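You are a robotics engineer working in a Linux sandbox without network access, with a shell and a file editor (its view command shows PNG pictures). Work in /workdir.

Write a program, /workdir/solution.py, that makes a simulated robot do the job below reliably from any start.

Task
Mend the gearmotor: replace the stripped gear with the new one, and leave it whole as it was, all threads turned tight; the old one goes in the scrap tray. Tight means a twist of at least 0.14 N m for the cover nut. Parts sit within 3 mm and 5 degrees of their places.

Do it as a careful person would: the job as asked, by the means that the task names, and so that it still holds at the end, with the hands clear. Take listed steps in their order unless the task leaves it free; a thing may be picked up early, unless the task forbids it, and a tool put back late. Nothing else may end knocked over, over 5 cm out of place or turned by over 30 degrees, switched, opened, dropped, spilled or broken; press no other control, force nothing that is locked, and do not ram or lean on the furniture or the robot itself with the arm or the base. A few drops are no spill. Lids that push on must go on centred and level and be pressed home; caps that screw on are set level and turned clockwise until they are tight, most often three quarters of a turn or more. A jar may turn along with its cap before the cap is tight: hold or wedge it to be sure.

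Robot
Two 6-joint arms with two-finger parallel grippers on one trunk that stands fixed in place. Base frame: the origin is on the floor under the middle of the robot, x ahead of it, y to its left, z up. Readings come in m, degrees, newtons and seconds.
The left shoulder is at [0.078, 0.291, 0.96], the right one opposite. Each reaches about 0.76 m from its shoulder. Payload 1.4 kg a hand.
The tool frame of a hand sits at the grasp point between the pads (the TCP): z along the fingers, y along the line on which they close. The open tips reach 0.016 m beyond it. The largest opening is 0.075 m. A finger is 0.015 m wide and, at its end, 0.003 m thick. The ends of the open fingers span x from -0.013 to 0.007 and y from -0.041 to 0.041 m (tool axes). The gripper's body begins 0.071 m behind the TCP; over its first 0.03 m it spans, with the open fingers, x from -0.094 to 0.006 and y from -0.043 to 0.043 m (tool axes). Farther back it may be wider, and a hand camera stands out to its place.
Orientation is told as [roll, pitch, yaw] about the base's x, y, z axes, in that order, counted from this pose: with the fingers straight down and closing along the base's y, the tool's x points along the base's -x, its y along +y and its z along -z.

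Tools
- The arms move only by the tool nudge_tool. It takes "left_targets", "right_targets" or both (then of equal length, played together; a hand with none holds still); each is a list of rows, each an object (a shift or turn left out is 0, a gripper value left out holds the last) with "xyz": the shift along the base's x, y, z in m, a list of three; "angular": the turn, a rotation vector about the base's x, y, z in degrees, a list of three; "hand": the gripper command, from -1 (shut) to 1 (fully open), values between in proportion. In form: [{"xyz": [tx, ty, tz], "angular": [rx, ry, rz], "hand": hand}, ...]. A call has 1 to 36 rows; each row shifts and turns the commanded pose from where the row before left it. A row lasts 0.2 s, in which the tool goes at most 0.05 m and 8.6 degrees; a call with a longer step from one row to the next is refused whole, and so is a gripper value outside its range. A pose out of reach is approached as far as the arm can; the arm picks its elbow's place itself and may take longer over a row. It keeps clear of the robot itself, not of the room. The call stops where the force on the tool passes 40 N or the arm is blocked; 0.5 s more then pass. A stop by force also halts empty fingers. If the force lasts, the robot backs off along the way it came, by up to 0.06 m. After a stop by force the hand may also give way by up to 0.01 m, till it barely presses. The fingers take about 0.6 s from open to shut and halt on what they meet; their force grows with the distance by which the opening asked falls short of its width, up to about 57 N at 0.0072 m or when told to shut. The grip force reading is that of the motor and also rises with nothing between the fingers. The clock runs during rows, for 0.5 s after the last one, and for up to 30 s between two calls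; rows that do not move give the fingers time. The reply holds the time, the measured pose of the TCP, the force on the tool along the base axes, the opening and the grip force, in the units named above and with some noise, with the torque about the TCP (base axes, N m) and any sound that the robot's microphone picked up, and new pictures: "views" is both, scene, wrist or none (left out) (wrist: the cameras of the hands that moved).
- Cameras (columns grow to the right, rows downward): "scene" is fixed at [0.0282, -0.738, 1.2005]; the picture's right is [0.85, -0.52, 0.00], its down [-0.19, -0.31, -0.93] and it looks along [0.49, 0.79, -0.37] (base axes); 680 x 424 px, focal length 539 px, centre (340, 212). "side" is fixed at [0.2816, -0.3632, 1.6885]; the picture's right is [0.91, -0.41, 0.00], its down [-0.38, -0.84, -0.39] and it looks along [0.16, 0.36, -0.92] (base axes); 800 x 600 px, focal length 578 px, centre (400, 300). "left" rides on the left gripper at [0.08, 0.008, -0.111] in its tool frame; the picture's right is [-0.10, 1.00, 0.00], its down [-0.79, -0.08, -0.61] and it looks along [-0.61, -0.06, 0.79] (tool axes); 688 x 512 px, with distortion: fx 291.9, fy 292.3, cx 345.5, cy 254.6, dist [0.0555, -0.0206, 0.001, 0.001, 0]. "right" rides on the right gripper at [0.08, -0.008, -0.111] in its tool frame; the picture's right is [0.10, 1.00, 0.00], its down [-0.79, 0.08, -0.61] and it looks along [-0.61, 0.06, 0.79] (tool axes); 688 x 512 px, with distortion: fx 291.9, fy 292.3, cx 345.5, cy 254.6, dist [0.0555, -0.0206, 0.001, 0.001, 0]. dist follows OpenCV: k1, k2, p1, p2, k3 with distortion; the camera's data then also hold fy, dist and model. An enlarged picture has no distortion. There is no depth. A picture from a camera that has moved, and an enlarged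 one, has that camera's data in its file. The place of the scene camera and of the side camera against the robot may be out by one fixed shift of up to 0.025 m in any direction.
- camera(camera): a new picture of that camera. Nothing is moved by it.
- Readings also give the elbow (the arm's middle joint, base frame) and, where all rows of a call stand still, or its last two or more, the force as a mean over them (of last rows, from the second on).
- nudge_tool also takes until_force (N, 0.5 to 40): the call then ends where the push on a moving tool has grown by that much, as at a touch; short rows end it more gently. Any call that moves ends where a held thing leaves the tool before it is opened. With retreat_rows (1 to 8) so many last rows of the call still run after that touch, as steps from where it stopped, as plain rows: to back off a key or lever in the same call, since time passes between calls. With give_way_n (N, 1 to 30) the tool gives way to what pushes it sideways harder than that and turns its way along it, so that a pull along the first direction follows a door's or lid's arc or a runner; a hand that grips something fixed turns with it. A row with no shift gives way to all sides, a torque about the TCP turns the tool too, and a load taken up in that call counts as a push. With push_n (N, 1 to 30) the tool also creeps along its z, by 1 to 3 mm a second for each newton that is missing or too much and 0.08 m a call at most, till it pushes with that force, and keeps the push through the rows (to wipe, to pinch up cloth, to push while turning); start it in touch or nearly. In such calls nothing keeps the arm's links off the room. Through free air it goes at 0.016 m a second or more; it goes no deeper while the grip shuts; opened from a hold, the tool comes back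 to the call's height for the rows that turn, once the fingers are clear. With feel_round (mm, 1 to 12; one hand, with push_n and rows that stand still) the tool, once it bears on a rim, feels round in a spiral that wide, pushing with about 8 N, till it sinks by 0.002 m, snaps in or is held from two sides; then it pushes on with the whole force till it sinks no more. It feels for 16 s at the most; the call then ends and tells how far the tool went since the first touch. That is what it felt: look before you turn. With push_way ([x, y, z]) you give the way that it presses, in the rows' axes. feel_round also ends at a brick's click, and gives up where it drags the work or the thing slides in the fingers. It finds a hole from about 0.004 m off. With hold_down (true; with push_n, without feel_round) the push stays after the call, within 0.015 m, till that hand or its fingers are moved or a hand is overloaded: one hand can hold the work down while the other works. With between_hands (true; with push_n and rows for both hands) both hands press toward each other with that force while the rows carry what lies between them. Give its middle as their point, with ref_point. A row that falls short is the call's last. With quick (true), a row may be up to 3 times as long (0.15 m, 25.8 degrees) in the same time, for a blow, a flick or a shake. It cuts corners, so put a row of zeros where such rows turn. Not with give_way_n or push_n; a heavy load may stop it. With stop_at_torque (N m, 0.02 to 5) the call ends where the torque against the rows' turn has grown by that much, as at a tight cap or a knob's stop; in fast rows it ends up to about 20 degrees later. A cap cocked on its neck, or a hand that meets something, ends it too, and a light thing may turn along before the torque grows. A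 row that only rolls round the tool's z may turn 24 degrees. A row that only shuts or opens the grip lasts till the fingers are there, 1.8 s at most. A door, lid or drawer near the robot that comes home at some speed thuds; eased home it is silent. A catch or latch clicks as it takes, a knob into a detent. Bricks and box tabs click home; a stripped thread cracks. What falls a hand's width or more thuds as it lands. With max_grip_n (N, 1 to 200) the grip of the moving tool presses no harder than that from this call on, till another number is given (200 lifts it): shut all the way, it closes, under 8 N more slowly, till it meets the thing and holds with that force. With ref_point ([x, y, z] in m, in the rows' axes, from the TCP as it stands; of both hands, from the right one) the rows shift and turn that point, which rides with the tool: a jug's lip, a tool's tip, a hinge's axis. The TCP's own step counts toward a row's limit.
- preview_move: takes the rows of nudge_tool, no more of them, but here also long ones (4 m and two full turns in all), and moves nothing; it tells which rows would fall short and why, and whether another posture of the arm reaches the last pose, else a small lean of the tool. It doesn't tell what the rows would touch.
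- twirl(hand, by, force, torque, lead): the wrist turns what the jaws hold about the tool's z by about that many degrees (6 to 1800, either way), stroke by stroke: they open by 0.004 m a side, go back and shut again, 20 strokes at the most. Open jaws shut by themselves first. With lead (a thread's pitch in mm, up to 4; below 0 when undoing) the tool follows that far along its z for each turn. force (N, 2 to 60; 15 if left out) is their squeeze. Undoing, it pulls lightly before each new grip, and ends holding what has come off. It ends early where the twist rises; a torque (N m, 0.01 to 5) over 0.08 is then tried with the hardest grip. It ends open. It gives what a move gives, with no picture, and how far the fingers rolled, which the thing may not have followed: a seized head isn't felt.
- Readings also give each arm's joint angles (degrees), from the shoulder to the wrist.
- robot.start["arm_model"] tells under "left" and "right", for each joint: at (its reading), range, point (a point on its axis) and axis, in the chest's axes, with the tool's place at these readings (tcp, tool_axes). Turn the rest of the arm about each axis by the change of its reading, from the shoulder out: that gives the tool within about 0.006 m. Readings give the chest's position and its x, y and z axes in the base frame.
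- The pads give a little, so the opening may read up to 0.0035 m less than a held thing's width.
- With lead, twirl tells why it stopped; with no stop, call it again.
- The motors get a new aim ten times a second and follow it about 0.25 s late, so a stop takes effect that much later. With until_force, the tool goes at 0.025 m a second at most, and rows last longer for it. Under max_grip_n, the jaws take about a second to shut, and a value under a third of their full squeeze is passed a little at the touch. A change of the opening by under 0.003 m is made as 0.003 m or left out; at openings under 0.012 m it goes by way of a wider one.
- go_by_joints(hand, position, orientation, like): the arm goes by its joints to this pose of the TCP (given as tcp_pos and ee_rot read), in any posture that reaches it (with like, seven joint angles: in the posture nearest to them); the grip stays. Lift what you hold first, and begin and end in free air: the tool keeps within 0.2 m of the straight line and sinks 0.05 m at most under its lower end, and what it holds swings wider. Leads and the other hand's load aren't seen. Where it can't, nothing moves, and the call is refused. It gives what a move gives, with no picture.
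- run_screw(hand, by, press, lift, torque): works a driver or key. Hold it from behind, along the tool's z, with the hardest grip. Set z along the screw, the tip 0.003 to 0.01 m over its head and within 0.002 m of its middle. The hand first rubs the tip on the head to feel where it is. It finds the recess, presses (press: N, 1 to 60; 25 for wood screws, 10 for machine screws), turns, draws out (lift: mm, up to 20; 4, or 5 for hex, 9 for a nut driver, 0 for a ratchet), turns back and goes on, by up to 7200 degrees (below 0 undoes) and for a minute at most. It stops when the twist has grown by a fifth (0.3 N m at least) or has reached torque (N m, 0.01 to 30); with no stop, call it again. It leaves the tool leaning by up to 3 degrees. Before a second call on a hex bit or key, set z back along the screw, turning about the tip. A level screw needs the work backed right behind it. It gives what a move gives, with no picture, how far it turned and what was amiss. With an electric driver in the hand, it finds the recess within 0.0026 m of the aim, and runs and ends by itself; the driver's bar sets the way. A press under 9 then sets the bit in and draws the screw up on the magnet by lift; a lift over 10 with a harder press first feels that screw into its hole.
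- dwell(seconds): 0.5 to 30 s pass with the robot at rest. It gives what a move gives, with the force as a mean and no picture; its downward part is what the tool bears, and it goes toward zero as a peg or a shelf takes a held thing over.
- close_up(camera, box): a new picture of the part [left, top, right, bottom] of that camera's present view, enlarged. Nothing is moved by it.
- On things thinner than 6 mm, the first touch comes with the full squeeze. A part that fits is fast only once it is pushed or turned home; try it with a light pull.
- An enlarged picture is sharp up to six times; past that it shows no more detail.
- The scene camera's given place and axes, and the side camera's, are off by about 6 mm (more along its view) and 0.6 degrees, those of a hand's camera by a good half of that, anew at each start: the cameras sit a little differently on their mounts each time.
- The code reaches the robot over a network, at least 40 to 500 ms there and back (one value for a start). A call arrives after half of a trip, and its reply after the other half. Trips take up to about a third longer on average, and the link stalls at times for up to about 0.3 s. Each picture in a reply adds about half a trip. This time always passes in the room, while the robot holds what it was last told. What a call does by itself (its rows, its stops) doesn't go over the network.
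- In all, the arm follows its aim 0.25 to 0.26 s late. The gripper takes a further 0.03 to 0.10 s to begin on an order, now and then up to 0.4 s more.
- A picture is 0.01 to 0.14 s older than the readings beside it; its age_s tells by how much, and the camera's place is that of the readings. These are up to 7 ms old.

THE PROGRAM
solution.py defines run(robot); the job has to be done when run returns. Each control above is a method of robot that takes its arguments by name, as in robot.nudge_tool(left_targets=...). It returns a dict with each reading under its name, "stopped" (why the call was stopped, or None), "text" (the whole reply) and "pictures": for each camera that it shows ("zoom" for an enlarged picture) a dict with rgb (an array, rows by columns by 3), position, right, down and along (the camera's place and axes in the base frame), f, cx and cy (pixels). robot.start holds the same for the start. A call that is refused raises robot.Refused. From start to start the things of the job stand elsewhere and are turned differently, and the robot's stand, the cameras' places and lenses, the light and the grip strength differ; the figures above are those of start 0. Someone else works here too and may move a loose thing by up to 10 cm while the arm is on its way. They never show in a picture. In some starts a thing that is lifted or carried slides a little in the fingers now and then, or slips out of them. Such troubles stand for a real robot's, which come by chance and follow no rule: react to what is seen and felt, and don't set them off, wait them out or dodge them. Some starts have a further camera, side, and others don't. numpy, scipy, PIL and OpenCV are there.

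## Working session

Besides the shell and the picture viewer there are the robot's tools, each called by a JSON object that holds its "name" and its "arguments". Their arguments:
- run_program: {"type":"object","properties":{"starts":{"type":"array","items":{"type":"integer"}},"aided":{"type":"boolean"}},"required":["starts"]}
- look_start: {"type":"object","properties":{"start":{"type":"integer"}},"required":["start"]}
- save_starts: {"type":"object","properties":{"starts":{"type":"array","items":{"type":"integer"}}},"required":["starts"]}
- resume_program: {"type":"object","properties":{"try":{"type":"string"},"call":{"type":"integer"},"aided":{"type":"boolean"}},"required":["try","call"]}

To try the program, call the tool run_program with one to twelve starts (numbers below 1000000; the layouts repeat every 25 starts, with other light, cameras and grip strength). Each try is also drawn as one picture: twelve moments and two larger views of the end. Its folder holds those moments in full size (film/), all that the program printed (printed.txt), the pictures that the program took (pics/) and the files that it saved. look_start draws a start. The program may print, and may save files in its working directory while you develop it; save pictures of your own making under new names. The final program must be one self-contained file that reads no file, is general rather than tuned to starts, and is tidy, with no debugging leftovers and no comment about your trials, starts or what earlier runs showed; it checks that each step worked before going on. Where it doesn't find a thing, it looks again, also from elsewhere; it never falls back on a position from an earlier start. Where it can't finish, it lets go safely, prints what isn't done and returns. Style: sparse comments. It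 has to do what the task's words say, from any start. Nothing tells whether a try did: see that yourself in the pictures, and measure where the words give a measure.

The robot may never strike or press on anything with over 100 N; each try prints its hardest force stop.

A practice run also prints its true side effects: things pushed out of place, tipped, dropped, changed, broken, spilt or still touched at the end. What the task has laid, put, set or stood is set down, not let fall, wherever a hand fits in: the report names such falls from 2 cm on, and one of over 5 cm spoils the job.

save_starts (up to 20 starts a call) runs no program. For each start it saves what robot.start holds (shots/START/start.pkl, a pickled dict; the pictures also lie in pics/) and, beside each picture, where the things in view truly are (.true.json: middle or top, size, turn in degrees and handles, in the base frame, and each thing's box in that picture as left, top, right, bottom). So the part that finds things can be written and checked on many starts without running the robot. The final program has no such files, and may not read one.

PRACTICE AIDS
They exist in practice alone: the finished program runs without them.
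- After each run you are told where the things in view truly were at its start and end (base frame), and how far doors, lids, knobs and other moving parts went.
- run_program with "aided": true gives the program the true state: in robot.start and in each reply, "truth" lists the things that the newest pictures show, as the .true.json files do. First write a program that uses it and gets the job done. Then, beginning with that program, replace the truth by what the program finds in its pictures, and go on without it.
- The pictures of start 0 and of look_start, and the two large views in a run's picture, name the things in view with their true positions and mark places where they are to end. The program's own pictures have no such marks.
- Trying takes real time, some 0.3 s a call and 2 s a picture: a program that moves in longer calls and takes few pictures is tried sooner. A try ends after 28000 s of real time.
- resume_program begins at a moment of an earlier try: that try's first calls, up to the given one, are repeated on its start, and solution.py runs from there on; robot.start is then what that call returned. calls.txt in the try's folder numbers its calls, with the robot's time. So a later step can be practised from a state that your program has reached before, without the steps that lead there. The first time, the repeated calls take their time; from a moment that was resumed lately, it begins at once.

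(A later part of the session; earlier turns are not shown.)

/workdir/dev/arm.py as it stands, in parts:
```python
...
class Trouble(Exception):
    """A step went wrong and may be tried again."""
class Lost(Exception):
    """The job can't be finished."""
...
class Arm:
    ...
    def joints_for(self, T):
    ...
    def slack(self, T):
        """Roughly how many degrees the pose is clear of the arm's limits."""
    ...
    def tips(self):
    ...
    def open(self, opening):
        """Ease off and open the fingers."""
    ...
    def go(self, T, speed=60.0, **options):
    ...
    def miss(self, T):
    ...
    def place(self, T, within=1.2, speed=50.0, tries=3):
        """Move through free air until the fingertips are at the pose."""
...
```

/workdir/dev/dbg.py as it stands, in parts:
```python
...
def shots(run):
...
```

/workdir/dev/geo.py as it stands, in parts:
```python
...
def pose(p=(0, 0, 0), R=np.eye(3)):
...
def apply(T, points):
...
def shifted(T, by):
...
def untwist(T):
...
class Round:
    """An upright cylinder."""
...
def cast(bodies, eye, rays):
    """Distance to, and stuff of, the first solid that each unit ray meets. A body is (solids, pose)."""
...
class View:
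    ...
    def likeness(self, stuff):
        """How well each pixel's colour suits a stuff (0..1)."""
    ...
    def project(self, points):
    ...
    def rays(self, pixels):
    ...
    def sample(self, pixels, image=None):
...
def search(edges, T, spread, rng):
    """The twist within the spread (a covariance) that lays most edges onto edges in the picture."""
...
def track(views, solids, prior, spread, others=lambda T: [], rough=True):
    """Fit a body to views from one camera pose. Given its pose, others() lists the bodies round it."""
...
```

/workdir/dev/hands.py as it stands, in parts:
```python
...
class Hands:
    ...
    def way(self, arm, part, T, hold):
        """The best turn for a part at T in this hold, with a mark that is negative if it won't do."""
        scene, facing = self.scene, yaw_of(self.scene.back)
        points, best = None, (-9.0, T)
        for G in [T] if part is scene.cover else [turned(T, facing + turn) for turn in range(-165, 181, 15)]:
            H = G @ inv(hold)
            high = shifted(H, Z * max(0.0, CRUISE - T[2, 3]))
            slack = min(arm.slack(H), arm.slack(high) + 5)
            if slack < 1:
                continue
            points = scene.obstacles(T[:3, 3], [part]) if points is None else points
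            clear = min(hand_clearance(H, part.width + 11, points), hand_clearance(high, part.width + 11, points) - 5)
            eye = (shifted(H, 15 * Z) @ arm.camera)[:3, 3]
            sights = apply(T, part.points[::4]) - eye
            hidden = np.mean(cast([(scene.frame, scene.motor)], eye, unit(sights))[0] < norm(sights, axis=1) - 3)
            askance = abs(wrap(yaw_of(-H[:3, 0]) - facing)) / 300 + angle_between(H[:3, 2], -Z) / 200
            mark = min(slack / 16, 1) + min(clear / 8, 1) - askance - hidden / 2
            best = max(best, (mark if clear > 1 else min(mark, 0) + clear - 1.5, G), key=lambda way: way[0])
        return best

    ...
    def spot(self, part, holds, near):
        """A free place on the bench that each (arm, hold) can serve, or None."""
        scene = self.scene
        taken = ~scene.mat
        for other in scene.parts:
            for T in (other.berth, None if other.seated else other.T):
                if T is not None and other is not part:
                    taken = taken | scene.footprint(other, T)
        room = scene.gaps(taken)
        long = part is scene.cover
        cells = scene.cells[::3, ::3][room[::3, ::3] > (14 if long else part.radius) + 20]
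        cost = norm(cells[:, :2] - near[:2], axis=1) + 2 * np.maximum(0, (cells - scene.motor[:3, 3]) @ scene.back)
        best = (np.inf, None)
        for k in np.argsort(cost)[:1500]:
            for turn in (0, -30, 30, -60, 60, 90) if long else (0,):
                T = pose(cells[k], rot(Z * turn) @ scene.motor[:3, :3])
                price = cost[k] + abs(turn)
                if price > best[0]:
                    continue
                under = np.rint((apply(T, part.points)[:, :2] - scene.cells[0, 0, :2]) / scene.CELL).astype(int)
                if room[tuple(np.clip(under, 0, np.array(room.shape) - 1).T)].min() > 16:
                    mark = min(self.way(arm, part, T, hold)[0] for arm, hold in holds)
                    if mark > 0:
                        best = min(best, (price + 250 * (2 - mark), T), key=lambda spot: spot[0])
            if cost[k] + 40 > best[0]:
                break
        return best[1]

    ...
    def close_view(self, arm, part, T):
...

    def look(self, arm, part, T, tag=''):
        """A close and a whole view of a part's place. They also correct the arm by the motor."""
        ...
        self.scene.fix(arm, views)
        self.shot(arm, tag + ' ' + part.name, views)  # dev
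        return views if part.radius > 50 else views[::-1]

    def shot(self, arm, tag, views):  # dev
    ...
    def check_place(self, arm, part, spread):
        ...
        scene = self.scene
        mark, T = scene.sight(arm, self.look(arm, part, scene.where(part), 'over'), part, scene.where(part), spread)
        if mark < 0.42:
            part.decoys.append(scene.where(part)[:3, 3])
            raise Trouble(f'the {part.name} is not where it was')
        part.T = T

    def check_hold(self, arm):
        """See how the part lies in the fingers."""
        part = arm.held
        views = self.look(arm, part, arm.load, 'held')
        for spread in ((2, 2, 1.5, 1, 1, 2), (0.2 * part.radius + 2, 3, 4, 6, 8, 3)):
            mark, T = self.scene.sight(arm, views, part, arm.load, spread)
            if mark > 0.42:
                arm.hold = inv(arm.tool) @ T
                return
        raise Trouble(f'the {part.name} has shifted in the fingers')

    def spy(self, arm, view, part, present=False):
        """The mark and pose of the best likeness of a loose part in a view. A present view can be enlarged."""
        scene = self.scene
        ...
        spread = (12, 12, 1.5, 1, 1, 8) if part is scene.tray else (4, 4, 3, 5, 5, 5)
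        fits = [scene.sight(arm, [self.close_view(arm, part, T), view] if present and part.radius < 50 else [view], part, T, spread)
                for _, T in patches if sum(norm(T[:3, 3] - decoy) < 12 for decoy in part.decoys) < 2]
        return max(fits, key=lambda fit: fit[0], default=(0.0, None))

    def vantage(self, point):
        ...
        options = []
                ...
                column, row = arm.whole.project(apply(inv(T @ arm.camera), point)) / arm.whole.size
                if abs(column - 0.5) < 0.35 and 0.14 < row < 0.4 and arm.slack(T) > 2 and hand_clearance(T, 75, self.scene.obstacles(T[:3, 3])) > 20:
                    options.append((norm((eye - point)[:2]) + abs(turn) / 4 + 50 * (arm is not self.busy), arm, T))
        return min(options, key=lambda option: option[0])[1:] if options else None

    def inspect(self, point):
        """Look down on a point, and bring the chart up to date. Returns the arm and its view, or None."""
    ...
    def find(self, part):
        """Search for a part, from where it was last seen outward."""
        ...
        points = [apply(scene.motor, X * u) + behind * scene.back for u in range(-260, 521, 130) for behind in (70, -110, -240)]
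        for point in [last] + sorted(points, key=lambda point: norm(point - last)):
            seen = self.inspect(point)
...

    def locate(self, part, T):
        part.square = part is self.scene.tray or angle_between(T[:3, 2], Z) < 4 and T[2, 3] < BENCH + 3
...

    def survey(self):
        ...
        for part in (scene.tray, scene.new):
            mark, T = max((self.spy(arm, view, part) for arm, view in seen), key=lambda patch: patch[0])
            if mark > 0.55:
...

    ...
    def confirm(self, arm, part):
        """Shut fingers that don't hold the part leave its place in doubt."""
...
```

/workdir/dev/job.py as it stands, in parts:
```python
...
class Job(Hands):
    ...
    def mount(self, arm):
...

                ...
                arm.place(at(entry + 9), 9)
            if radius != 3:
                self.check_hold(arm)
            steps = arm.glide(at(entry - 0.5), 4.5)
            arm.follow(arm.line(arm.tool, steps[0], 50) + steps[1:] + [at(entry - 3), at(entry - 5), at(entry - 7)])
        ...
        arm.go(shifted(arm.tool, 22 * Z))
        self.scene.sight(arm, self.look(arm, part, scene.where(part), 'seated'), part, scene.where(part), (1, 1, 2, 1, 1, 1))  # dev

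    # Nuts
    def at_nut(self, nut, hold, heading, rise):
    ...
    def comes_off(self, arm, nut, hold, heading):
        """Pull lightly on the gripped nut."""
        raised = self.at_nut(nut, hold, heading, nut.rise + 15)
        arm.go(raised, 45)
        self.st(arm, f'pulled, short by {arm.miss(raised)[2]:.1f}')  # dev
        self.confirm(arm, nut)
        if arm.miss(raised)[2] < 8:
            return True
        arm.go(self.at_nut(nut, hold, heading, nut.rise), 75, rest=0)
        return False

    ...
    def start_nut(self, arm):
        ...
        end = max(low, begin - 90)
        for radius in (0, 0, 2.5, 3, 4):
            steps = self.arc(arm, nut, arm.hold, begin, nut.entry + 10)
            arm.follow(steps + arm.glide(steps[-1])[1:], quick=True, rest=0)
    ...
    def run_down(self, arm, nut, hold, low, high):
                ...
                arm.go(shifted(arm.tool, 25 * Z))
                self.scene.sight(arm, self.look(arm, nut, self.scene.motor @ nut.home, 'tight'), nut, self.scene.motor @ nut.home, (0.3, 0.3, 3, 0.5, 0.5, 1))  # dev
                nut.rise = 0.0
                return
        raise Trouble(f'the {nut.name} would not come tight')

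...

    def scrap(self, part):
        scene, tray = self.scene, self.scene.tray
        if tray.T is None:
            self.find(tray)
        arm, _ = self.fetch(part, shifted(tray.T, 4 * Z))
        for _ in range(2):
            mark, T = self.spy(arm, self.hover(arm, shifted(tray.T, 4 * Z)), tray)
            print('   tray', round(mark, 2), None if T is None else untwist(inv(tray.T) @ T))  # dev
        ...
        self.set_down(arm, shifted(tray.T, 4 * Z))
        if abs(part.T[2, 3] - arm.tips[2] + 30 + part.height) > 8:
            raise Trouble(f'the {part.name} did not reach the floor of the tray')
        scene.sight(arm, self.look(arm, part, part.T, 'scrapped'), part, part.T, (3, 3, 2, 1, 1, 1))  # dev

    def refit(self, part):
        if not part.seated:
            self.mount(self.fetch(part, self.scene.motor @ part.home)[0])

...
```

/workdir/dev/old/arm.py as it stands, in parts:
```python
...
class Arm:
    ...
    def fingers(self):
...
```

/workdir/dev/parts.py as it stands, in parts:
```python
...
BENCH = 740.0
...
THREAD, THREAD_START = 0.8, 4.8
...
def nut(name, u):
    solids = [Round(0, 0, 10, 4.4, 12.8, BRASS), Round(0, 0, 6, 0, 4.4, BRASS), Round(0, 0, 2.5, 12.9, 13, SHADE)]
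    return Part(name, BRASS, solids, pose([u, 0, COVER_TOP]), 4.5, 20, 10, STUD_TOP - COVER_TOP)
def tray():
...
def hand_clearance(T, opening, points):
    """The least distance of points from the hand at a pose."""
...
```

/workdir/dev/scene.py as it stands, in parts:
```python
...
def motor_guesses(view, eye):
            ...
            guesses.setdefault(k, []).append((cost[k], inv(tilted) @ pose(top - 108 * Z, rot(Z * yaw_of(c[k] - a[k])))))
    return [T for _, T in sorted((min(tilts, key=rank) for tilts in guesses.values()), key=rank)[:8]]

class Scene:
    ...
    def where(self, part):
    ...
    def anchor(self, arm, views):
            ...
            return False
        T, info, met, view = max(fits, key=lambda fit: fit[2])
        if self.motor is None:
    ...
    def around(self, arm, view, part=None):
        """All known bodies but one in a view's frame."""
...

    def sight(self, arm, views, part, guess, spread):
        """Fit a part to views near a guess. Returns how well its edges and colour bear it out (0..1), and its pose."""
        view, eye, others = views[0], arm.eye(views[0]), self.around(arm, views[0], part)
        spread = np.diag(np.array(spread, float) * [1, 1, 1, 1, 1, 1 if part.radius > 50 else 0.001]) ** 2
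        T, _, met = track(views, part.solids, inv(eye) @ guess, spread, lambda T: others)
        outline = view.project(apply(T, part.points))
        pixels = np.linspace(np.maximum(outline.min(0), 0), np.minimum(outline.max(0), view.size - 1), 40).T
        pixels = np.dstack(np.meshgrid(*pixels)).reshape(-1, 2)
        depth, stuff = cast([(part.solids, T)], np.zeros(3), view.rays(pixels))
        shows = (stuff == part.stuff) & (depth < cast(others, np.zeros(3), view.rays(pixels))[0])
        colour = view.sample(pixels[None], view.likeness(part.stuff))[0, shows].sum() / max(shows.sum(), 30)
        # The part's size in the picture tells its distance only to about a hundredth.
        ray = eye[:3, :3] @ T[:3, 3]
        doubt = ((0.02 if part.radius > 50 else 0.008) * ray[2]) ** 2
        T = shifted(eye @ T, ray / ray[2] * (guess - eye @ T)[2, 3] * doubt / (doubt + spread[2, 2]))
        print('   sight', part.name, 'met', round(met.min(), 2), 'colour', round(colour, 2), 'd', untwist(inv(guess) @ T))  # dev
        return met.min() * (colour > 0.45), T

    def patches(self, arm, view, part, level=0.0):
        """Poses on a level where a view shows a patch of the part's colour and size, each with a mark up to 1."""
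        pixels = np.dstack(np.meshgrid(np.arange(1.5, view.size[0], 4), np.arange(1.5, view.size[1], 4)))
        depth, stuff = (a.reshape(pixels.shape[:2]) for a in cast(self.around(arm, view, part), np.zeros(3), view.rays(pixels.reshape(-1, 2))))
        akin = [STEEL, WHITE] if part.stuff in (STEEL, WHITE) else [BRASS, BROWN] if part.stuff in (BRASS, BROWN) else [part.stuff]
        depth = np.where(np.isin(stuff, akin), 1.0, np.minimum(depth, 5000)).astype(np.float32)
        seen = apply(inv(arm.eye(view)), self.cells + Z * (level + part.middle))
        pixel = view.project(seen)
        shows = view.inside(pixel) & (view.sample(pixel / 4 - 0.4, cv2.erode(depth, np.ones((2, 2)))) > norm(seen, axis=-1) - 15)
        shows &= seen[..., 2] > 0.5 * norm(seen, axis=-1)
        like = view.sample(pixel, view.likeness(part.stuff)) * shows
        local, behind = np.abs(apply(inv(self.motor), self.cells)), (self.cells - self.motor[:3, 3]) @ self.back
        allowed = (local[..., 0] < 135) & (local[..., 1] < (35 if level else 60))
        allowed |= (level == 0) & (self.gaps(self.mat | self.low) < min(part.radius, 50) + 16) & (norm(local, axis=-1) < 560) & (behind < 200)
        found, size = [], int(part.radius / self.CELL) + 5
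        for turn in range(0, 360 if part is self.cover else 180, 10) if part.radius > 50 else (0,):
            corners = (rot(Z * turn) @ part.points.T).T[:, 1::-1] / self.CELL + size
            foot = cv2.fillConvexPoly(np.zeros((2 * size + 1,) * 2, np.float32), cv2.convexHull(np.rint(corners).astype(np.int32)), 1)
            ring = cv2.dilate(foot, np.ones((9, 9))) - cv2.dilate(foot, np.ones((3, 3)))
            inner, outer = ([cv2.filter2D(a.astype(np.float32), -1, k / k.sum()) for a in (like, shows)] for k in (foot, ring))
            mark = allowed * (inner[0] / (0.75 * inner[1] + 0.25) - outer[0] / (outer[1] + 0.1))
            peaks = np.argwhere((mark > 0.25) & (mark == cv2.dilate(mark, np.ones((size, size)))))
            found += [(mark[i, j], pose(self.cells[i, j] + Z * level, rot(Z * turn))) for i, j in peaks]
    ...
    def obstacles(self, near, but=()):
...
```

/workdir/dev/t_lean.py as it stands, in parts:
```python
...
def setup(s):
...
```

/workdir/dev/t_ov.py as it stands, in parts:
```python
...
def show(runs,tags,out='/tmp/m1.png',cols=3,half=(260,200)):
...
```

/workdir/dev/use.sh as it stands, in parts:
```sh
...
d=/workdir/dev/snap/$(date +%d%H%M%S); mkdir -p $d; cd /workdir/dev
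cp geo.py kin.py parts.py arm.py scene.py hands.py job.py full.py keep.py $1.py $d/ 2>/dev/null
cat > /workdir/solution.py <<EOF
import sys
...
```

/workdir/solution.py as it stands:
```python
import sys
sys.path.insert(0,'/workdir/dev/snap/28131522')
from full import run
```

```bash
cd /workdir/dev; cat > t_hold2.py <<'E'
from t_lean import *
import re
def fit(sc,a,views,p,G,spread):
    buf=io.StringIO()
    with contextlib.redirect_stdout(buf): m,T=sc.sight(a,views,p,G,spread)
    return float(re.search(r'met (\S+)',buf.getvalue())[1]),untwist(inv(G)@T)
for st in (1,2,3,4,5,6,7,8,9,10,14):
    S=shots(f'030_start{st}')
    for i,s in enumerate(S):
        if not s['tag'].startswith('held'): continue
        sc,P,a=setup(s); p=a.held; G=s['tool']@s['hold']; views=s['views'] if p.radius>50 else s['views'][::-1]
        m0,d0=fit(sc,a,views,p,G,(2,2,1.5,1,1,2)); m1,d1=fit(sc,a,views,p,G,(0.2*p.radius+2,3,4,6,8,3)); m2,d2=fit(sc,a,views,p,G,(2,2,1.5,1,8,2))
        if m1>m0+0.03 or m2>m0+0.03 or m0<0.5 or 'nut' in p.name: print(st,i,p.name[:9].ljust(9),f'{m0:.2f}',d0[:5].round(1),f'| {m1:.2f}',d1[:5].round(1),f'| {m2:.2f}',d2[:5].round(1))
E
python t_hold2.py
```

```text
1 22 new gear  0.72 [-0.5  0.1  0.4 -0.2 -0.1] | 0.77 [-0.8  0.2  0.4  0.2  1.1] | 0.76 [-0.5  0.1  0.4 -0.2  0. ]
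1 26 black gea 0.48 [-0.2  0.4 -1.1 -0.3  0.8] | 0.51 [ 0.2  0.3 -1.8 -1.   1.6] | 0.42 [-0.4  0.4 -1.  -0.3  1.1]
1 46 first nut 0.54 [-0.5 -0.4 -0.6  0.1 -0.2] | 0.47 [-2.  -0.2  0.6  0.6  5.4] | 0.54 [-0.5 -0.4 -0.6  0.1 -0.3]
1 50 second nu 0.82 [ 0.8 -1.3 -0.6 -0.3 -0.4] | 0.81 [ 1.3 -1.4 -1.1 -0.8 -0.6] | 0.82 [ 0.9 -1.3 -0.6 -0.3 -0.6]
2 27 new gear  0.71 [ 0.4  0.2 -0.1 -0.1 -0.2] | 0.78 [ 4.7  0.8 -4.5  3.6 -0.6] | 0.66 [ 1.   0.3 -0.7  0.1 -0.3]
2 39 gold gear 0.52 [ 0.3 -0.1  0.1  0.3  3.1] | 0.56 [-0.3 -0.1  1.   1.9  5.7] | 0.55 [-0.1 -0.1  0.6 -0.1  5.9]
2 51 first nut 0.53 [ 0.5 -1.  -1.  -0.3 -0.4] | 0.50 [ 0.9 -2.  -1.6 -7.2 -0.1] | 0.55 [-0.5 -1.  -0.5  0.1  5.1]
2 52 first nut 0.69 [ 1.  -0.  -1.   0.4  1.9] | 0.75 [-2.   0.1  1.9 -0.5 11.8] | 0.69 [-1.5  0.1  1.  -0.2 11.5]
2 53 first nut 0.82 [-0.2  0.  -0.1 -0.4  2.5] | 0.77 [-2.9  0.1  2.7 -1.   9.7] | 0.74 [-2.2  0.1  1.5 -0.4  9.4]
2 54 first nut 0.82 [-0.3 -0.1  0.3 -0.3  0.9] | 0.81 [-0.6 -0.1  0.6 -0.6  1.3] | 0.82 [-0.5 -0.   0.4 -0.3  1.2]
2 58 second nu 0.83 [ 0.8  1.3 -0.3  0.2 -0.6] | 0.82 [ 1.2  1.3 -0.8  0.3 -1. ] | 0.84 [ 0.9  1.3 -0.4  0.1 -0.9]
3 49 first nut 0.86 [ 0.1 -0.2 -0.1 -0.  -0.2] | 0.75 [-2.1  0.   1.8  0.7  4.4] | 0.86 [ 0.2 -0.2 -0.1 -0.  -0.3]
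3 53 second nu 0.90 [-1.5 -1.3  0.7  0.1  2. ] | 0.90 [-2.3 -1.2  1.2  0.2  2.4] | 0.90 [-1.8 -1.3  0.8  0.1  2.3]
4 27 new gear  0.71 [ 0.3 -0.2 -0.3  0.1  0.1] | 0.80 [ 4.2  0.4 -4.6  3.2  1.4] | 0.71 [ 0.3 -0.2 -0.3  0.1  0.2]
4 54 first nut 0.62 [-0.1 -0.3 -0.4 -0.3  0.1] | 0.58 [-0.6 -0.9 -0.1 -4.5  2.6] | 0.62 [-0.1 -0.3 -0.4 -0.3  0.2]
4 55 first nut 0.85 [ 0.7  0.1 -0.1  0.3  3.4] | 0.83 [-0.   0.1  0.4  0.4  5.4] | 0.76 [-1.3  0.1  1.4  0.  10.4]
4 56 first nut 0.81 [-0.4 -0.   0.2  0.1  1.2] | 0.79 [-0.7  0.   0.5  0.3  1.9] | 0.79 [-0.6 -0.   0.2  0.1  1.9]
4 60 second nu 0.82 [ 0.   0.1  0.2  0.2 -0.4] | 0.82 [ 0.   0.1  0.2  0.3 -0.5] | 0.84 [ 0.1  0.1  0.1  0.2 -0.5]
5 23 new gear  0.78 [ 0.5 -0.2 -0.2  0.   0.9] | 0.80 [ 0.3 -0.1 -0.3  0.4  2.4] | 0.82 [ 0.2 -0.1 -0.2  0.3  2.3]
5 27 new gear  0.73 [ 0.1 -0.3  0.5  0.3  0.1] | 0.79 [ 4.1  0.2 -3.6  3.3  0.9] | 0.69 [ 2.1  0.1 -1.7  1.6  2.3]
5 42 gold gear 0.79 [-0.5  0.8 -0.3 -0.   2. ] | 0.85 [-1.   0.9 -0.3 -0.1  3.6] | 0.85 [-1.   0.9 -0.2 -0.1  3.6]
5 54 first nut 0.68 [ 0.4  0.2 -0.8 -0.1 -0.3] | 0.63 [ 0.2  0.8 -0.9  4.3  1.4] | 0.68 [ 0.4  0.2 -0.8 -0.1 -0.4]
5 55 first nut 0.77 [ 1.3 -0.  -0.7  0.4  3.3] | 0.69 [-1.4  0.3  2.   1.1 10.4] | 0.78 [-0.8  0.1  1.1 -0.3  9.8]
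5 59 second nu 0.82 [ 0.6 -0.2 -0.7 -0.3 -0.4] | 0.83 [ 1.2 -0.2 -1.2 -0.5 -0.7] | 0.85 [ 0.7 -0.2 -0.7 -0.3 -0.5]
5 60 second nu 0.83 [ 0.1 -0.1 -0.6 -1.2  4.2] | 0.85 [-0.7 -0.4  0.  -2.2  5.6] | 0.86 [-0.7 -0.2 -0.  -1.3  5.6]
6 53 first nut 0.87 [ 0.3 -0.7  0.2 -0.  -0.2] | 0.87 [ 0.3 -0.7  0.2 -0.  -0.3] | 0.87 [ 0.4 -0.7  0.2 -0.  -0.3]
6 57 second nu 0.91 [ 0.8 -0.6 -0.2  0.  -0.5] | 0.83 [-0.9 -0.8  1.  -1.7  3.1] | 0.92 [ 0.9 -0.6 -0.2  0.  -0.6]
7 19 new gear  0.41 [-0.  -1.3 -1.  -0.1  0.3] | 0.40 [ 0.1 -1.3 -1.  -0.1  0.6] | 0.42 [-0.2 -1.3 -0.9 -0.1  0.8]
7 35 gold gear 0.41 [ 0.4 -0.7 -0.2  0.1  1.4] | 0.47 [-0.4 -0.7  0.7  0.5  5. ] | 0.47 [-0.1 -0.7  0.3  0.3  4.7]
7 47 first nut 0.68 [ 1.1  0.3 -0.5 -0.2 -0.4] | 0.65 [-0.5  0.4  0.7  0.2  5.5] | 0.64 [-0.2  0.4  0.4  0.1  5.4]
7 51 second nu 0.84 [ 1.2 -0.7 -0.5 -0.1 -0.3] | 0.83 [ 1.6 -0.7 -0.9 -0.3 -0.6] | 0.84 [ 1.2 -0.7 -0.5 -0.1 -0.4]
8 22 new gear  0.77 [ 0.4  0.8  0.1 -0.1  0.6] | 0.82 [ 0.   0.8  0.1 -0.2  2.4] | 0.76 [ 0.2  0.8  0.1 -0.1  1.8]
8 50 first nut 0.53 [ 0.6 -0.5 -0.8 -0.5 -0.3] | 0.51 [ 0.7  0.1 -1.   4.3  0.2] | 0.52 [ 0.7 -0.5 -0.8 -0.5 -0.5]
8 54 second nu 0.81 [ 0.9  0.7 -0.3  0.  -0.1] | 0.86 [ 1.2  0.7 -0.6  0.1 -0.3] | 0.81 [ 1.   0.7 -0.3  0.  -0.2]
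8 55 second nu 0.83 [ 0.7 -0.  -0.4 -0.9  4. ] | 0.83 [-0.5 -0.2  0.5 -2.   5.6] | 0.83 [-0.3 -0.   0.4 -1.1  5.6]
9 32 black gea 0.46 [ 0.4 -0.  -0.6  0.5 -0.4] | 0.60 [ 0.6 -0.1  0.3  0.9  7. ] | 0.62 [ 0.7 -0.1  0.2  0.5  7.1]
9 52 first nut 0.55 [ 0.5  0.2  0.1 -0.1 -0.5] | 0.54 [-1.   0.5  1.1  1.1  5.3] | 0.51 [-0.6  0.2  0.4  0.2  5.4]
9 56 second nu 0.86 [ 1.2  0.9 -0.8 -0.2 -0.4] | 0.86 [ 1.8  0.8 -1.5 -0.3 -0.8] | 0.87 [ 1.2  0.9 -0.9 -0.2 -0.6]
10 26 new gear  0.73 [-0.   0.5 -0.2  0.3 -0. ] | 0.79 [ 0.3  0.5 -0.5  0.5 -0.1] | 0.73 [-0.   0.5 -0.2  0.3 -0.1]
10 50 first nut 0.51 [ 0.2 -0.2 -0.5  0.2 -0.4] | 0.56 [-1.1 -0.1  0.5  1.   4.4] | 0.52 [ 0.3 -0.2 -0.6  0.2 -0.6]
10 54 second nu 0.63 [ 0.1  0.3  0.1  0.1 -0.3] | 0.62 [-1.1  0.   1.  -2.1  4. ] | 0.59 [-1.   0.3  0.7  0.1  4.7]
14 25 new gear  0.69 [-0.2 -0.1  0.   0.  -0.2] | 0.76 [ 3.5  0.3 -4.1  3.1  1.4] | 0.70 [-0.1 -0.1  0.   0.  -0.2]
14 29 black gea 0.75 [ 0.3  0.2  0.1 -0.2  1.1] | 0.84 [-0.1  0.2  0.1 -0.   2.6] | 0.84 [-0.   0.2  0.1 -0.   2.8]
14 41 output ge 0.57 [-0.3 -0.4  0.   0.1  0.3] | 0.60 [-0.9 -0.2 -0.9  1.4  7.1] | 0.64 [-1.  -0.4 -0.8  0.3  6.9]
14 49 first nut 0.49 [ 0.  -0.7 -0.3 -0.1 -1.2] | 0.48 [-2.8 -0.2  2.3  1.   2.9] | 0.45 [ 0.1 -0.7 -0.1 -0.2 -2.1]
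14 50 first nut 0.50 [ 0.3 -0.1 -0.2 -0.2 -0.5] | 0.48 [-0.6 -0.9  0.7 -5.4  0.8] | 0.46 [ 0.3 -0.1 -0.  -0.3 -1. ]
14 51 first nut 0.47 [ 0.  -0.1  0.1 -0.3 -0.3] | 0.46 [-3.1  0.2  3.1 -0.5  4.2] | 0.47 [-0.  -0.   0.3 -0.2 -0.6]
14 52 first nut 0.47 [-0.  -0.1  0.1 -0.2 -0.4] | 0.48 [-1.4 -0.9  1.4 -5.4  1.8] | 0.47 [-0.  -0.   0.2 -0.2 -0.6]
14 53 first nut 0.50 [ 0.  -0.  -0.  -0.1 -0.1] | 0.51 [-1.7 -0.6  1.3 -4.4  4.1] | 0.51 [ 0.  -0.  -0.  -0.2 -0.1]
14 57 first nut 0.46 [ 0.4  0.  -0.4 -0.2 -1.5] | 0.49 [-1.1  0.1  0.3 -0.4  3.4] | 0.45 [ 0.6  0.1 -0.3 -0.1 -2.4]
14 58 first nut 0.44 [ 0.3 -0.1 -0.2 -0.1 -0.6] | 0.47 [-1.3 -0.7  1.2 -4.4  2.3] | 0.44 [ 0.3 -0.1 -0.1 -0.1 -0.9]
14 59 first nut 0.44 [ 0.1 -0.1 -0.1 -0.2 -0.2] | 0.45 [-0.8 -0.8  0.8 -5.3  1.6] | 0.44 [ 0.1 -0.1 -0.1 -0.2 -0.3]
14 60 first nut 0.43 [ 0.   0.  -0.  -0.  -0.2] | 0.49 [-1.4  0.3  0.3  0.8  6. ] | 0.43 [ 0.   0.  -0.  -0.  -0.2]
14 61 first nut 0.44 [-0.  -0.   0.  -0.1 -0.1] | 0.44 [-1.4 -0.8  1.3 -5.2  2.1] | 0.44 [ 0.  -0.  -0.  -0.1 -0.1]
14 65 first nut 0.46 [ 2.  -0.3 -0.4 -0.  -1.1] | 0.49 [-1.   0.1  2.5  0.9  2.7] | 0.44 [ 1.9 -0.4  0.1 -0.2 -2.3]
14 66 first nut 0.44 [ 0.1 -0.1  0.1 -0.3 -0.8] | 0.45 [-2.2 -0.4  2.1 -2.7  3.4] | 0.42 [ 0.1 -0.   0.4 -0.2 -1.5]
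14 67 first nut 0.47 [ 0.3 -0.  -0.4 -0.1 -0.1] | 0.48 [-1.5 -0.3  1.1 -2.9  4. ] | 0.46 [ 0.3 -0.1 -0.3 -0.2 -0.4]
14 68 first nut 0.50 [ 0.3  0.  -0.3  0.1 -0.3] | 0.50 [-1.4 -0.8  1.6 -5.2  1.8] | 0.49 [ 0.3 -0.  -0.1 -0.  -0.7]
14 69 first nut 0.49 [ 0.2  0.  -0.2  0.1 -0.2] | 0.46 [-2.1 -0.7  2.1 -4.7  2.7] | 0.49 [ 0.1 -0.  -0.1 -0.  -0.4]
14 73 first nut 0.47 [ 0.6 -0.3 -0.4  0.  -1.2] | 0.51 [-2.1  0.3  2.   1.7  2.8] | 0.46 [ 0.6 -0.3 -0.1 -0.1 -2.2]
14 74 first nut 0.51 [ 0.3 -0.1 -0.2 -0.3 -0.6] | 0.49 [-2.   0.3  1.7  0.8  4.1] | 0.49 [ 0.4 -0.1 -0.1 -0.3 -1.1]
14 75 first nut 0.48 [ 0.1 -0.  -0.  -0.1 -0.3] | 0.48 [-3.   0.4  3.   0.8  4.3] | 0.48 [ 0.2 -0.  -0.  -0.1 -0.6]
14 76 first nut 0.43 [ 0.  -0.  -0.   0.  -0.2] | 0.47 [-1.4 -0.8  1.4 -5.4  2. ] | 0.43 [ 0.  -0.  -0.   0.  -0.3]
14 77 first nut 0.47 [-0.1 -0.1  0.2 -0.3 -0.2] | 0.48 [-1.3 -0.7  1.2 -4.9  2.3] | 0.47 [-0.1 -0.1  0.2 -0.3 -0.2]
14 81 first nut 0.48 [ 0.8 -0.  -0.6 -0.1 -0.9] | 0.49 [-1.1 -0.7  1.3 -4.8  1.4] | 0.43 [ 0.6 -0.1  0.  -0.2 -2.2]
14 82 first nut 0.47 [ 0.3 -0.  -0.3 -0.2 -0.4] | 0.49 [-1.1 -0.9  1.4 -5.7  1.1] | 0.45 [ 0.3 -0.1  0.  -0.2 -1. ]
14 83 first nut 0.45 [ 0.1 -0.1  0.  -0.  -0.6] | 0.46 [-0.9 -0.8  1.1 -4.9  0.4] | 0.44 [ 0.1 -0.1  0.2 -0.1 -1.3]
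14 84 first nut 0.52 [-0.  -0.1  0.1 -0.3 -0.4] | 0.53 [-1.1 -0.7  1.2 -5.1  1.5] | 0.52 [ 0.  -0.1  0.1 -0.3 -0.7]
14 85 first nut 0.52 [ 0.  -0.   0.  -0.1 -0.4] | 0.52 [-0.9 -0.6  0.9 -4.2  1.9] | 0.52 [ 0.1 -0.   0.  -0.1 -0.6]
14 89 first nut 0.50 [ 0.3  0.2 -1.  -0.2 -1. ] | 0.52 [-1.7 -0.1  0.8 -2.8  2.5] | 0.46 [ 0.1  0.2 -0.3 -0.3 -2.3]
14 90 first nut 0.48 [ 0.3 -0.  -0.2 -0.1 -0.6] | 0.57 [-1.2  0.2  0.6  0.7  4.7] | 0.44 [ 0.2 -0.1  0.1 -0.3 -1.3]
14 91 first nut 0.49 [ 0.3 -0.1 -0.4 -0.2  0. ] | 0.51 [-1.  -0.8  1.  -5.3  1.8] | 0.49 [ 0.3 -0.1 -0.4 -0.2 -0.1]
14 92 first nut 0.50 [ 0.2  0.  -0.1  0.1 -0.4] | 0.50 [ 0.2  0.   0.1  0.1 -0.8] | 0.48 [ 0.1 -0.   0.1  0.  -0.8]
14 93 first nut 0.48 [-0.  -0.   0.1 -0.1 -0.3] | 0.44 [-4.3 -0.7  4.3 -5.2  6. ] | 0.47 [-0.  -0.   0.2 -0.2 -0.6]
14 97 first nut 0.48 [ 0.4  0.1 -0.2 -0.  -1. ] | 0.49 [-1.1 -0.7  1.6 -5.4 -0. ] | 0.42 [ 0.2  0.1  0.4 -0.  -2.1]
14 98 first nut 0.41 [-0.1 -0.   0.4 -0.1 -0.9] | 0.44 [-1.9 -0.8  2.1 -5.   1.8] | 0.41 [ 0.  -0.   0.4 -0.1 -1.4]
14 99 first nut 0.47 [-0.1  0.   0.1 -0.1 -0.3] | 0.44 [-2.8  0.6  2.5  3.4  3.5] | 0.48 [ 0.   0.   0.1 -0.2 -0.5]
14 100 first nut 0.50 [ 0.  -0.1 -0.  -0.2 -0. ] | 0.55 [-0.2  0.9 -0.6  5.1  3.8] | 0.50 [ 0.  -0.1 -0.  -0.2 -0. ]
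14 101 first nut 0.49 [-0.1  0.1  0.1  0.1 -0.1] | 0.49 [-1.6  0.9  1.4  5.3  2.4] | 0.48 [-0.   0.1  0.1  0.1 -0.3]
14 105 first nut 0.45 [ 0.7 -0.7 -0.3  0.  -1. ] | 0.46 [-2.  -0.4  2.2  0.3  3.1] | 0.44 [ 0.7 -0.7  0.1 -0.1 -1.9]
14 106 first nut 0.45 [ 0.3 -0.1 -0.1 -0.2 -0.7] | 0.47 [-1.2 -0.7  1.2 -4.9  1.9] | 0.44 [ 0.3 -0.1 -0.  -0.3 -1.1]
14 107 first nut 0.47 [ 0.1 -0.1 -0.1 -0.2 -0.2] | 0.48 [-1.3 -0.8  1.3 -5.3  1.9] | 0.47 [ 0.1 -0.1 -0.  -0.2 -0.4]
14 108 first nut 0.46 [-0.  -0.   0.1 -0.2 -0.1] | 0.50 [-1.5  0.3  0.6  0.8  5.9] | 0.46 [-0.  -0.   0.1 -0.2 -0.2]
14 109 first nut 0.47 [ 0.1 -0.  -0.1 -0.1  0. ] | 0.46 [-1.5 -0.7  1.4 -5.   2.4] | 0.48 [ 0.1 -0.  -0.1 -0.1  0. ]
```

```bash
cd /workdir; python dev/t_sh.py 030_start2 51 52 030_start4 54 030_start5 54 59 030_start3 49
```

```text
(no output)
```

View /tmp/m1.png

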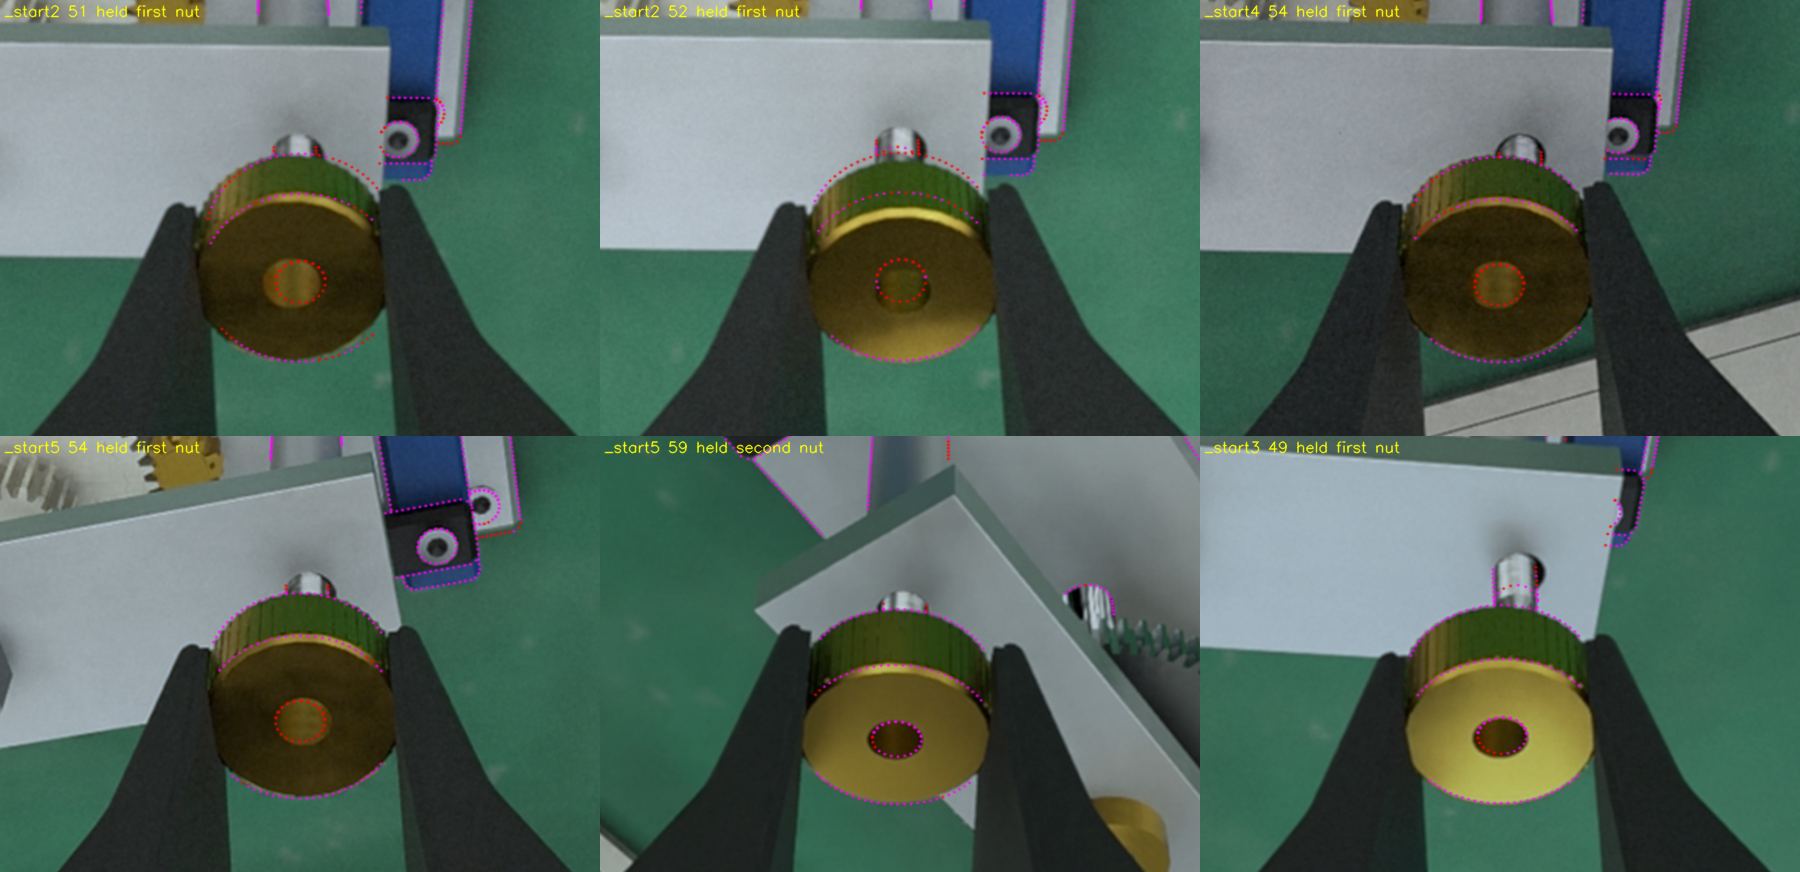

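```bash
cd /workdir/dev; python - <<'E'
import re
def sub(f,a,b,n=1):
    s=open(f).read(); assert s.count(a)>=1,(f,a); assert n is None or s.count(a)==n,(f,a,s.count(a)); open(f,'w').write(s.replace(a,b))
sub('parts.py',"Round(0, 0, 2.5, 12.9, 13, SHADE)]","Round(0, 0, 2.5, 12.9, 13, BRASS)]")
# scene: edges-only sight, and recognise with colour and leaning
s=open('scene.py').read()
a=s.index("    def sight(self"); b=s.index("    def patches(self")
s=s[:a]+'''    def sight(self, arm, views, part, guess, spread):
        """Fit a part to views near a guess. Returns how well its edges bear it out (0..1), and its pose."""
        eye, others = arm.eye(views[0]), self.around(arm, views[0], part)
        spread = np.diag(np.array(spread, float) * [1, 1, 1, 1, 1, 1 if part.radius > 50 else 0.001]) ** 2
        T, _, met = track(views, part.solids, inv(eye) @ guess, spread, lambda T: others)
        # The part's size in the picture tells its distance only to about a hundredth.
        ray = eye[:3, :3] @ T[:3, 3]
        doubt = ((0.02 if part.radius > 50 else 0.008) * ray[2]) ** 2
        T = shifted(eye @ T, ray / ray[2] * (guess - eye @ T)[2, 3] * doubt / (doubt + spread[2, 2]))
        print('   sight', part.name, 'met', round(met.min(), 2), 'd', untwist(inv(guess) @ T))  # dev
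        return met.min(), T

    def tinted(self, arm, view, part, T):
        """Whether the view has the part's colour where the part would show."""
        T = inv(arm.eye(view)) @ T
        outline = view.project(apply(T, part.points))
        pixels = np.linspace(np.maximum(outline.min(0), 0), np.minimum(outline.max(0), view.size - 1), 40).T
        pixels = np.dstack(np.meshgrid(*pixels)).reshape(-1, 2)
        depth, stuff = cast([(part.solids, T)], np.zeros(3), view.rays(pixels))
        shows = (stuff == part.stuff) & (depth < cast(self.around(arm, view, part), np.zeros(3), view.rays(pixels))[0])
        print('   colour', round(view.sample(pixels[None], view.likeness(part.stuff))[0, shows].sum() / max(shows.sum(), 30), 2))  # dev
        return view.sample(pixels[None], view.likeness(part.stuff))[0, shows].sum() > 0.4 * max(shows.sum(), 30)

    def recognise(self, arm, views, part, guess, spread, leaning=False):
        """Like sight, but the colour has to suit too. A round part may be leaning on something."""
        mark, T = self.sight(arm, views, part, guess, spread)
        if leaning and part.radius < 50 and 0.2 < mark < 0.8:
            for azimuth in range(0, 360, 60):
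                lean = pose([*T[:2, 3], max(guess[2, 3], BENCH + 0.25 * part.radius)], rot(rot(Z * azimuth) @ X * 17))
                other, G = self.sight(arm, views, part, lean, (4, 4, 3, 8, 8, 0))
                mark, T = max((mark, T), (other - 0.08, G), key=rank)
        return mark * self.tinted(arm, views[0], part, T), T

    def on_pin(self, arm, views, part):
        """How well the views bear out a part on its pin or stud, and how high it stands over its seat."""
        home = self.motor @ part.home
        fits = [self.sight(arm, views, part, shifted(home, Z * rise), (0.5, 0.5, 2, 0.5, 0.5, 0.5))
                for rise in np.arange(0, part.entry, 6)]
        mark, T = max(fits, key=lambda fit: fit[0] - 0.01 * abs((fit[1] - home)[2, 3]))
        return mark, max(0.0, (T - home)[2, 3])

'''+s[b:]
open('scene.py','w').write(s)

sub('hands.py','''        mark, T = scene.sight(arm, self.look(arm, part, scene.where(part), 'over'), part, scene.where(part), spread)
''','''        mark, T = scene.recognise(arm, self.look(arm, part, part.T), part, part.T, spread, not part.square)
''')
sub('hands.py','''            part.decoys.append(scene.where(part)[:3, 3])
''','''            part.decoys.append(part.T[:3, 3])
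''')
sub('hands.py','''    def check_hold(self, arm):
        """See how the part lies in the fingers."""
        part = arm.held
        views = self.look(arm, part, arm.load, 'held')
        for spread in ((2, 2, 1.5, 1, 1, 2), (0.2 * part.radius + 2, 3, 4, 6, 8, 3)):
            mark, T = self.scene.sight(arm, views, part, arm.load, spread)
            if mark > 0.42:
                arm.hold = inv(arm.tool) @ T
                return
        raise Trouble(f'the {part.name} has shifted in the fingers')
''','''    def check_hold(self, arm, pushed=False):
        """See how the part lies in the fingers. A push may have tipped it."""
        part = arm.held
        views = self.look(arm, part, arm.load)
        fit = self.scene.sight(arm, views, part, arm.load, (2, 2, 1.5, 1, 3 if pushed else 1, 2))
        if fit[0] < 0.55:
            mark, T = self.scene.sight(arm, views, part, arm.load, (0.2 * part.radius + 2, 3, 4, 6, 8, 3))
            fit = max(fit, (mark - 0.1, T), key=rank)
        if fit[0] < 0.35:
            raise Trouble(f'the {part.name} has shifted in the fingers')
        arm.hold = inv(arm.tool) @ fit[1]

    def check_seat(self, arm, part):
        """See that a part that was let go sits right down in its place."""
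        home = self.scene.motor @ part.home
        mark, part.rise = self.scene.on_pin(arm, self.look(arm, part, home), part)
        print('   seat', round(mark, 2), round(part.rise, 1))  # dev
        if mark < 0.35:
            part.last, part.seated = home, False
            raise Trouble(f'the {part.name} is not in its place')
        if part.rise > (2 if part in self.scene.nuts else 3.5):
            raise Trouble(f'the {part.name} stands too high')
        part.rise = 0.0
''')
sub('hands.py','''    def look(self, arm, part, T, tag=''):''','''    def look(self, arm, part, T):''')
sub('hands.py','''        self.shot(arm, tag + ' ' + part.name, views)  # dev''','''        self.shot(arm, ('held ' if arm.held is part else 'over ') + part.name, views)  # dev''')
sub('hands.py','''self.look(arm, part, scene.where(part), 'over')''','''self.look(arm, part, scene.where(part))''')
sub('hands.py','''        fits = [scene.sight(arm, [self.close_view(arm, part, T), view] if present and part.radius < 50 else [view], part, T, spread)
                for _, T in patches if sum(norm(T[:3, 3] - decoy) < 12 for decoy in part.decoys) < 2]
        return max(fits, key=lambda fit: fit[0], default=(0.0, None))''','''        fits = [(0.0, None)]
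        for _, T in patches:
            if sum(norm(T[:3, 3] - decoy) < 12 for decoy in part.decoys) < 2:
                views = [self.close_view(arm, part, T), view] if present and part.radius < 50 else [view]
                fits.append(scene.recognise(arm, views, part, T, spread, True))
        return max(fits, key=rank)''')
sub('hands.py','''                if abs(column - 0.5) < 0.35 and 0.14 < row < 0.4 and arm.slack(T) > 2 and hand_clearance(T, 75, self.scene.obstacles(T[:3, 3])) > 20:
''','''                fine = abs(column - 0.5) < 0.35 and 0.14 < row < 0.4 and arm.slack(T) > 2 and arm.joints_for(T)[2] < 120
                if fine and hand_clearance(T, 75, self.scene.obstacles(T[:3, 3])) > 20:
''')
s=open('hands.py').read()
a=s.index("        for point in [last] + sorted(points"); b=s.index("    def locate(self")
s=s[:a]+'''        points = [last] + sorted(points, key=lambda point: norm(point - last))
        for count, point in enumerate(2 * points):
            if count == len(points):
                part.decoys = []
            try:
                seen = self.inspect(point)
            except Trouble:
                continue
            if seen is None:
                continue
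            mark, T = self.spy(*seen, part, True)
            if point is last and part.home is not None and norm((last - apply(scene.motor, part.home[:3, 3]))[:2]) < 12:
                seated, rise = scene.on_pin(seen[0], [self.close_view(seen[0], part, scene.motor @ part.home), seen[1]], part)
                if seated > max(mark, 0.55):
                    part.seated, part.rise = True, min(rise, THREAD_START) if part in scene.nuts else rise
                    return
            if mark > 0.55:
                self.locate(part, T)
                return
        raise Lost(f'the {part.name} is nowhere to be seen')

'''+s[b:]
s=s.replace("key=lambda way: way[0]","key=rank").replace("key=lambda spot: spot[0]","key=rank").replace("key=lambda option: option[0])","key=rank)").replace("key=lambda patch: patch[0]","key=rank")
open('hands.py','w').write(s)
sub('scene.py','T, info, met, view = max(fits','T, info, _, view = max(fits')

sub('job.py','''            if radius != 3:
                self.check_hold(arm)''','''            if radius != 3:
                self.check_hold(arm, radius > 0)''')
sub('job.py','''        self.scene.sight(arm, self.look(arm, part, scene.where(part), 'seated'), part, scene.where(part), (1, 1, 2, 1, 1, 1))  # dev
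''','''        self.check_seat(arm, part)
''')
sub('job.py','''        raised = self.at_nut(nut, hold, heading, nut.rise + 15)
        arm.go(raised, 45)
        self.st(arm, f'pulled, short by {arm.miss(raised)[2]:.1f}')  # dev
        self.confirm(arm, nut)
        if arm.miss(raised)[2] < 8:
            return True
        arm.go(self.at_nut(nut, hold, heading, nut.rise), 75, rest=0)
''','''        down, before = self.at_nut(nut, hold, heading, nut.rise), arm.tips[2]
        arm.go(shifted(down, Z * (15 - arm.miss(down)[2])), 45)
        self.st(arm, f'pulled, rose by {arm.tips[2] - before:.1f}')  # dev
        self.confirm(arm, nut)
        if arm.tips[2] > before + 4.5:
            return True
        arm.go(down, 75, rest=0)
''')
sub('job.py','''        for radius in (0, 0, 2.5, 3, 4):
''','''        for attempt, radius in enumerate((0, 0, 2.5, 3)):
''')
sub('job.py','''            self.check_hold(arm)
            arm.place(self.at_nut(nut, arm.hold, begin''','''            self.check_hold(arm, attempt > 0)
            arm.place(self.at_nut(nut, arm.hold, begin''')
sub('job.py','''                self.scene.sight(arm, self.look(arm, nut, self.scene.motor @ nut.home, 'tight'), nut, self.scene.motor @ nut.home, (0.3, 0.3, 3, 0.5, 0.5, 1))  # dev
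                nut.rise = 0.0
                return
''','''                return self.check_seat(arm, nut)
''')
sub('job.py','''        if tray.T is None:
            self.find(tray)
        arm, _''','''        if tray.T is None:
            self.find(tray)
        if self.scrapped(part):
            return
        arm, _''')
sub('job.py','''        if abs(part.T[2, 3] - arm.tips[2] + 30 + part.height) > 8:
            raise Trouble(f'the {part.name} did not reach the floor of the tray')
        scene.sight(arm, self.look(arm, part, part.T, 'scrapped'), part, part.T, (3, 3, 2, 1, 1, 1))  # dev
''','''        mark, part.T = scene.sight(arm, self.look(arm, part, part.T), part, part.T, (3, 3, 2, 1, 1, 1))
        if mark < 0.35 or not self.scrapped(part):
            raise Trouble(f'the {part.name} is not in the tray')
''')
sub('job.py','''    def scrap(self, part):''','''    def scrapped(self, part):
        return (np.abs(apply(inv(self.scene.tray.T), self.scene.where(part)[:3, 3])) < [50, 35, 20]).all()

    def scrap(self, part):''')
sub('job.py','''        if not part.seated:
            self.mount''','''        if not part.seated or part.rise > 3.5:
            self.mount''')
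E
cat > build.py <<'E'
"""Joins the dev modules into one file."""
import re,sys
out=[]
for name in 'geo kin parts arm scene hands job'.split():
    lines=open(f'/workdir/dev/{name}.py').read().split('\n')
    lines=[l for l in lines if not re.match(r'from (geo|kin|parts|arm|scene|hands) import \*',l) and not l.rstrip().endswith('# dev')]
    out.append('\n'.join(lines).strip('\n'))
s='\n\n\n'.join(out)+'\n'
s=re.sub(r'\n{4,}','\n\n\n',s)
s=re.sub(r'\n{3,}(?=    )','\n\n',s)
open(sys.argv[1] if len(sys.argv)>1 else '/workdir/solution.py','w').write(s)
print(s.count('\n'),'lines')
E
python build.py /tmp/sol.py; python -m pyflakes /tmp/sol.py 2>&1 | head; python -c "import ast;ast.parse(open('/tmp/sol.py').read())"; grep -n "dev\|print(" /tmp/sol.py
```

```text
1661 lines
python3.13: No module named pyflakes
957:    def footprint(self, part, T, margin=0.0):
1092:                    taken = taken | scene.footprint(other, T)
1229:        self.scene.low |= self.scene.footprint(part, T, 8)
1336:            if scene.still_bare(arm, self.hover(arm, T), scene.footprint(part, T, 8)):
1623:                print(f'Trouble: {trouble}.')
1657:        print(f'Stopped: {trouble}. Not done:', ', '.join(f'{step.__name__} the {part.name}' for step, part in todo))
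1661:        print(f'The hand is not clear: {trouble}.')
```

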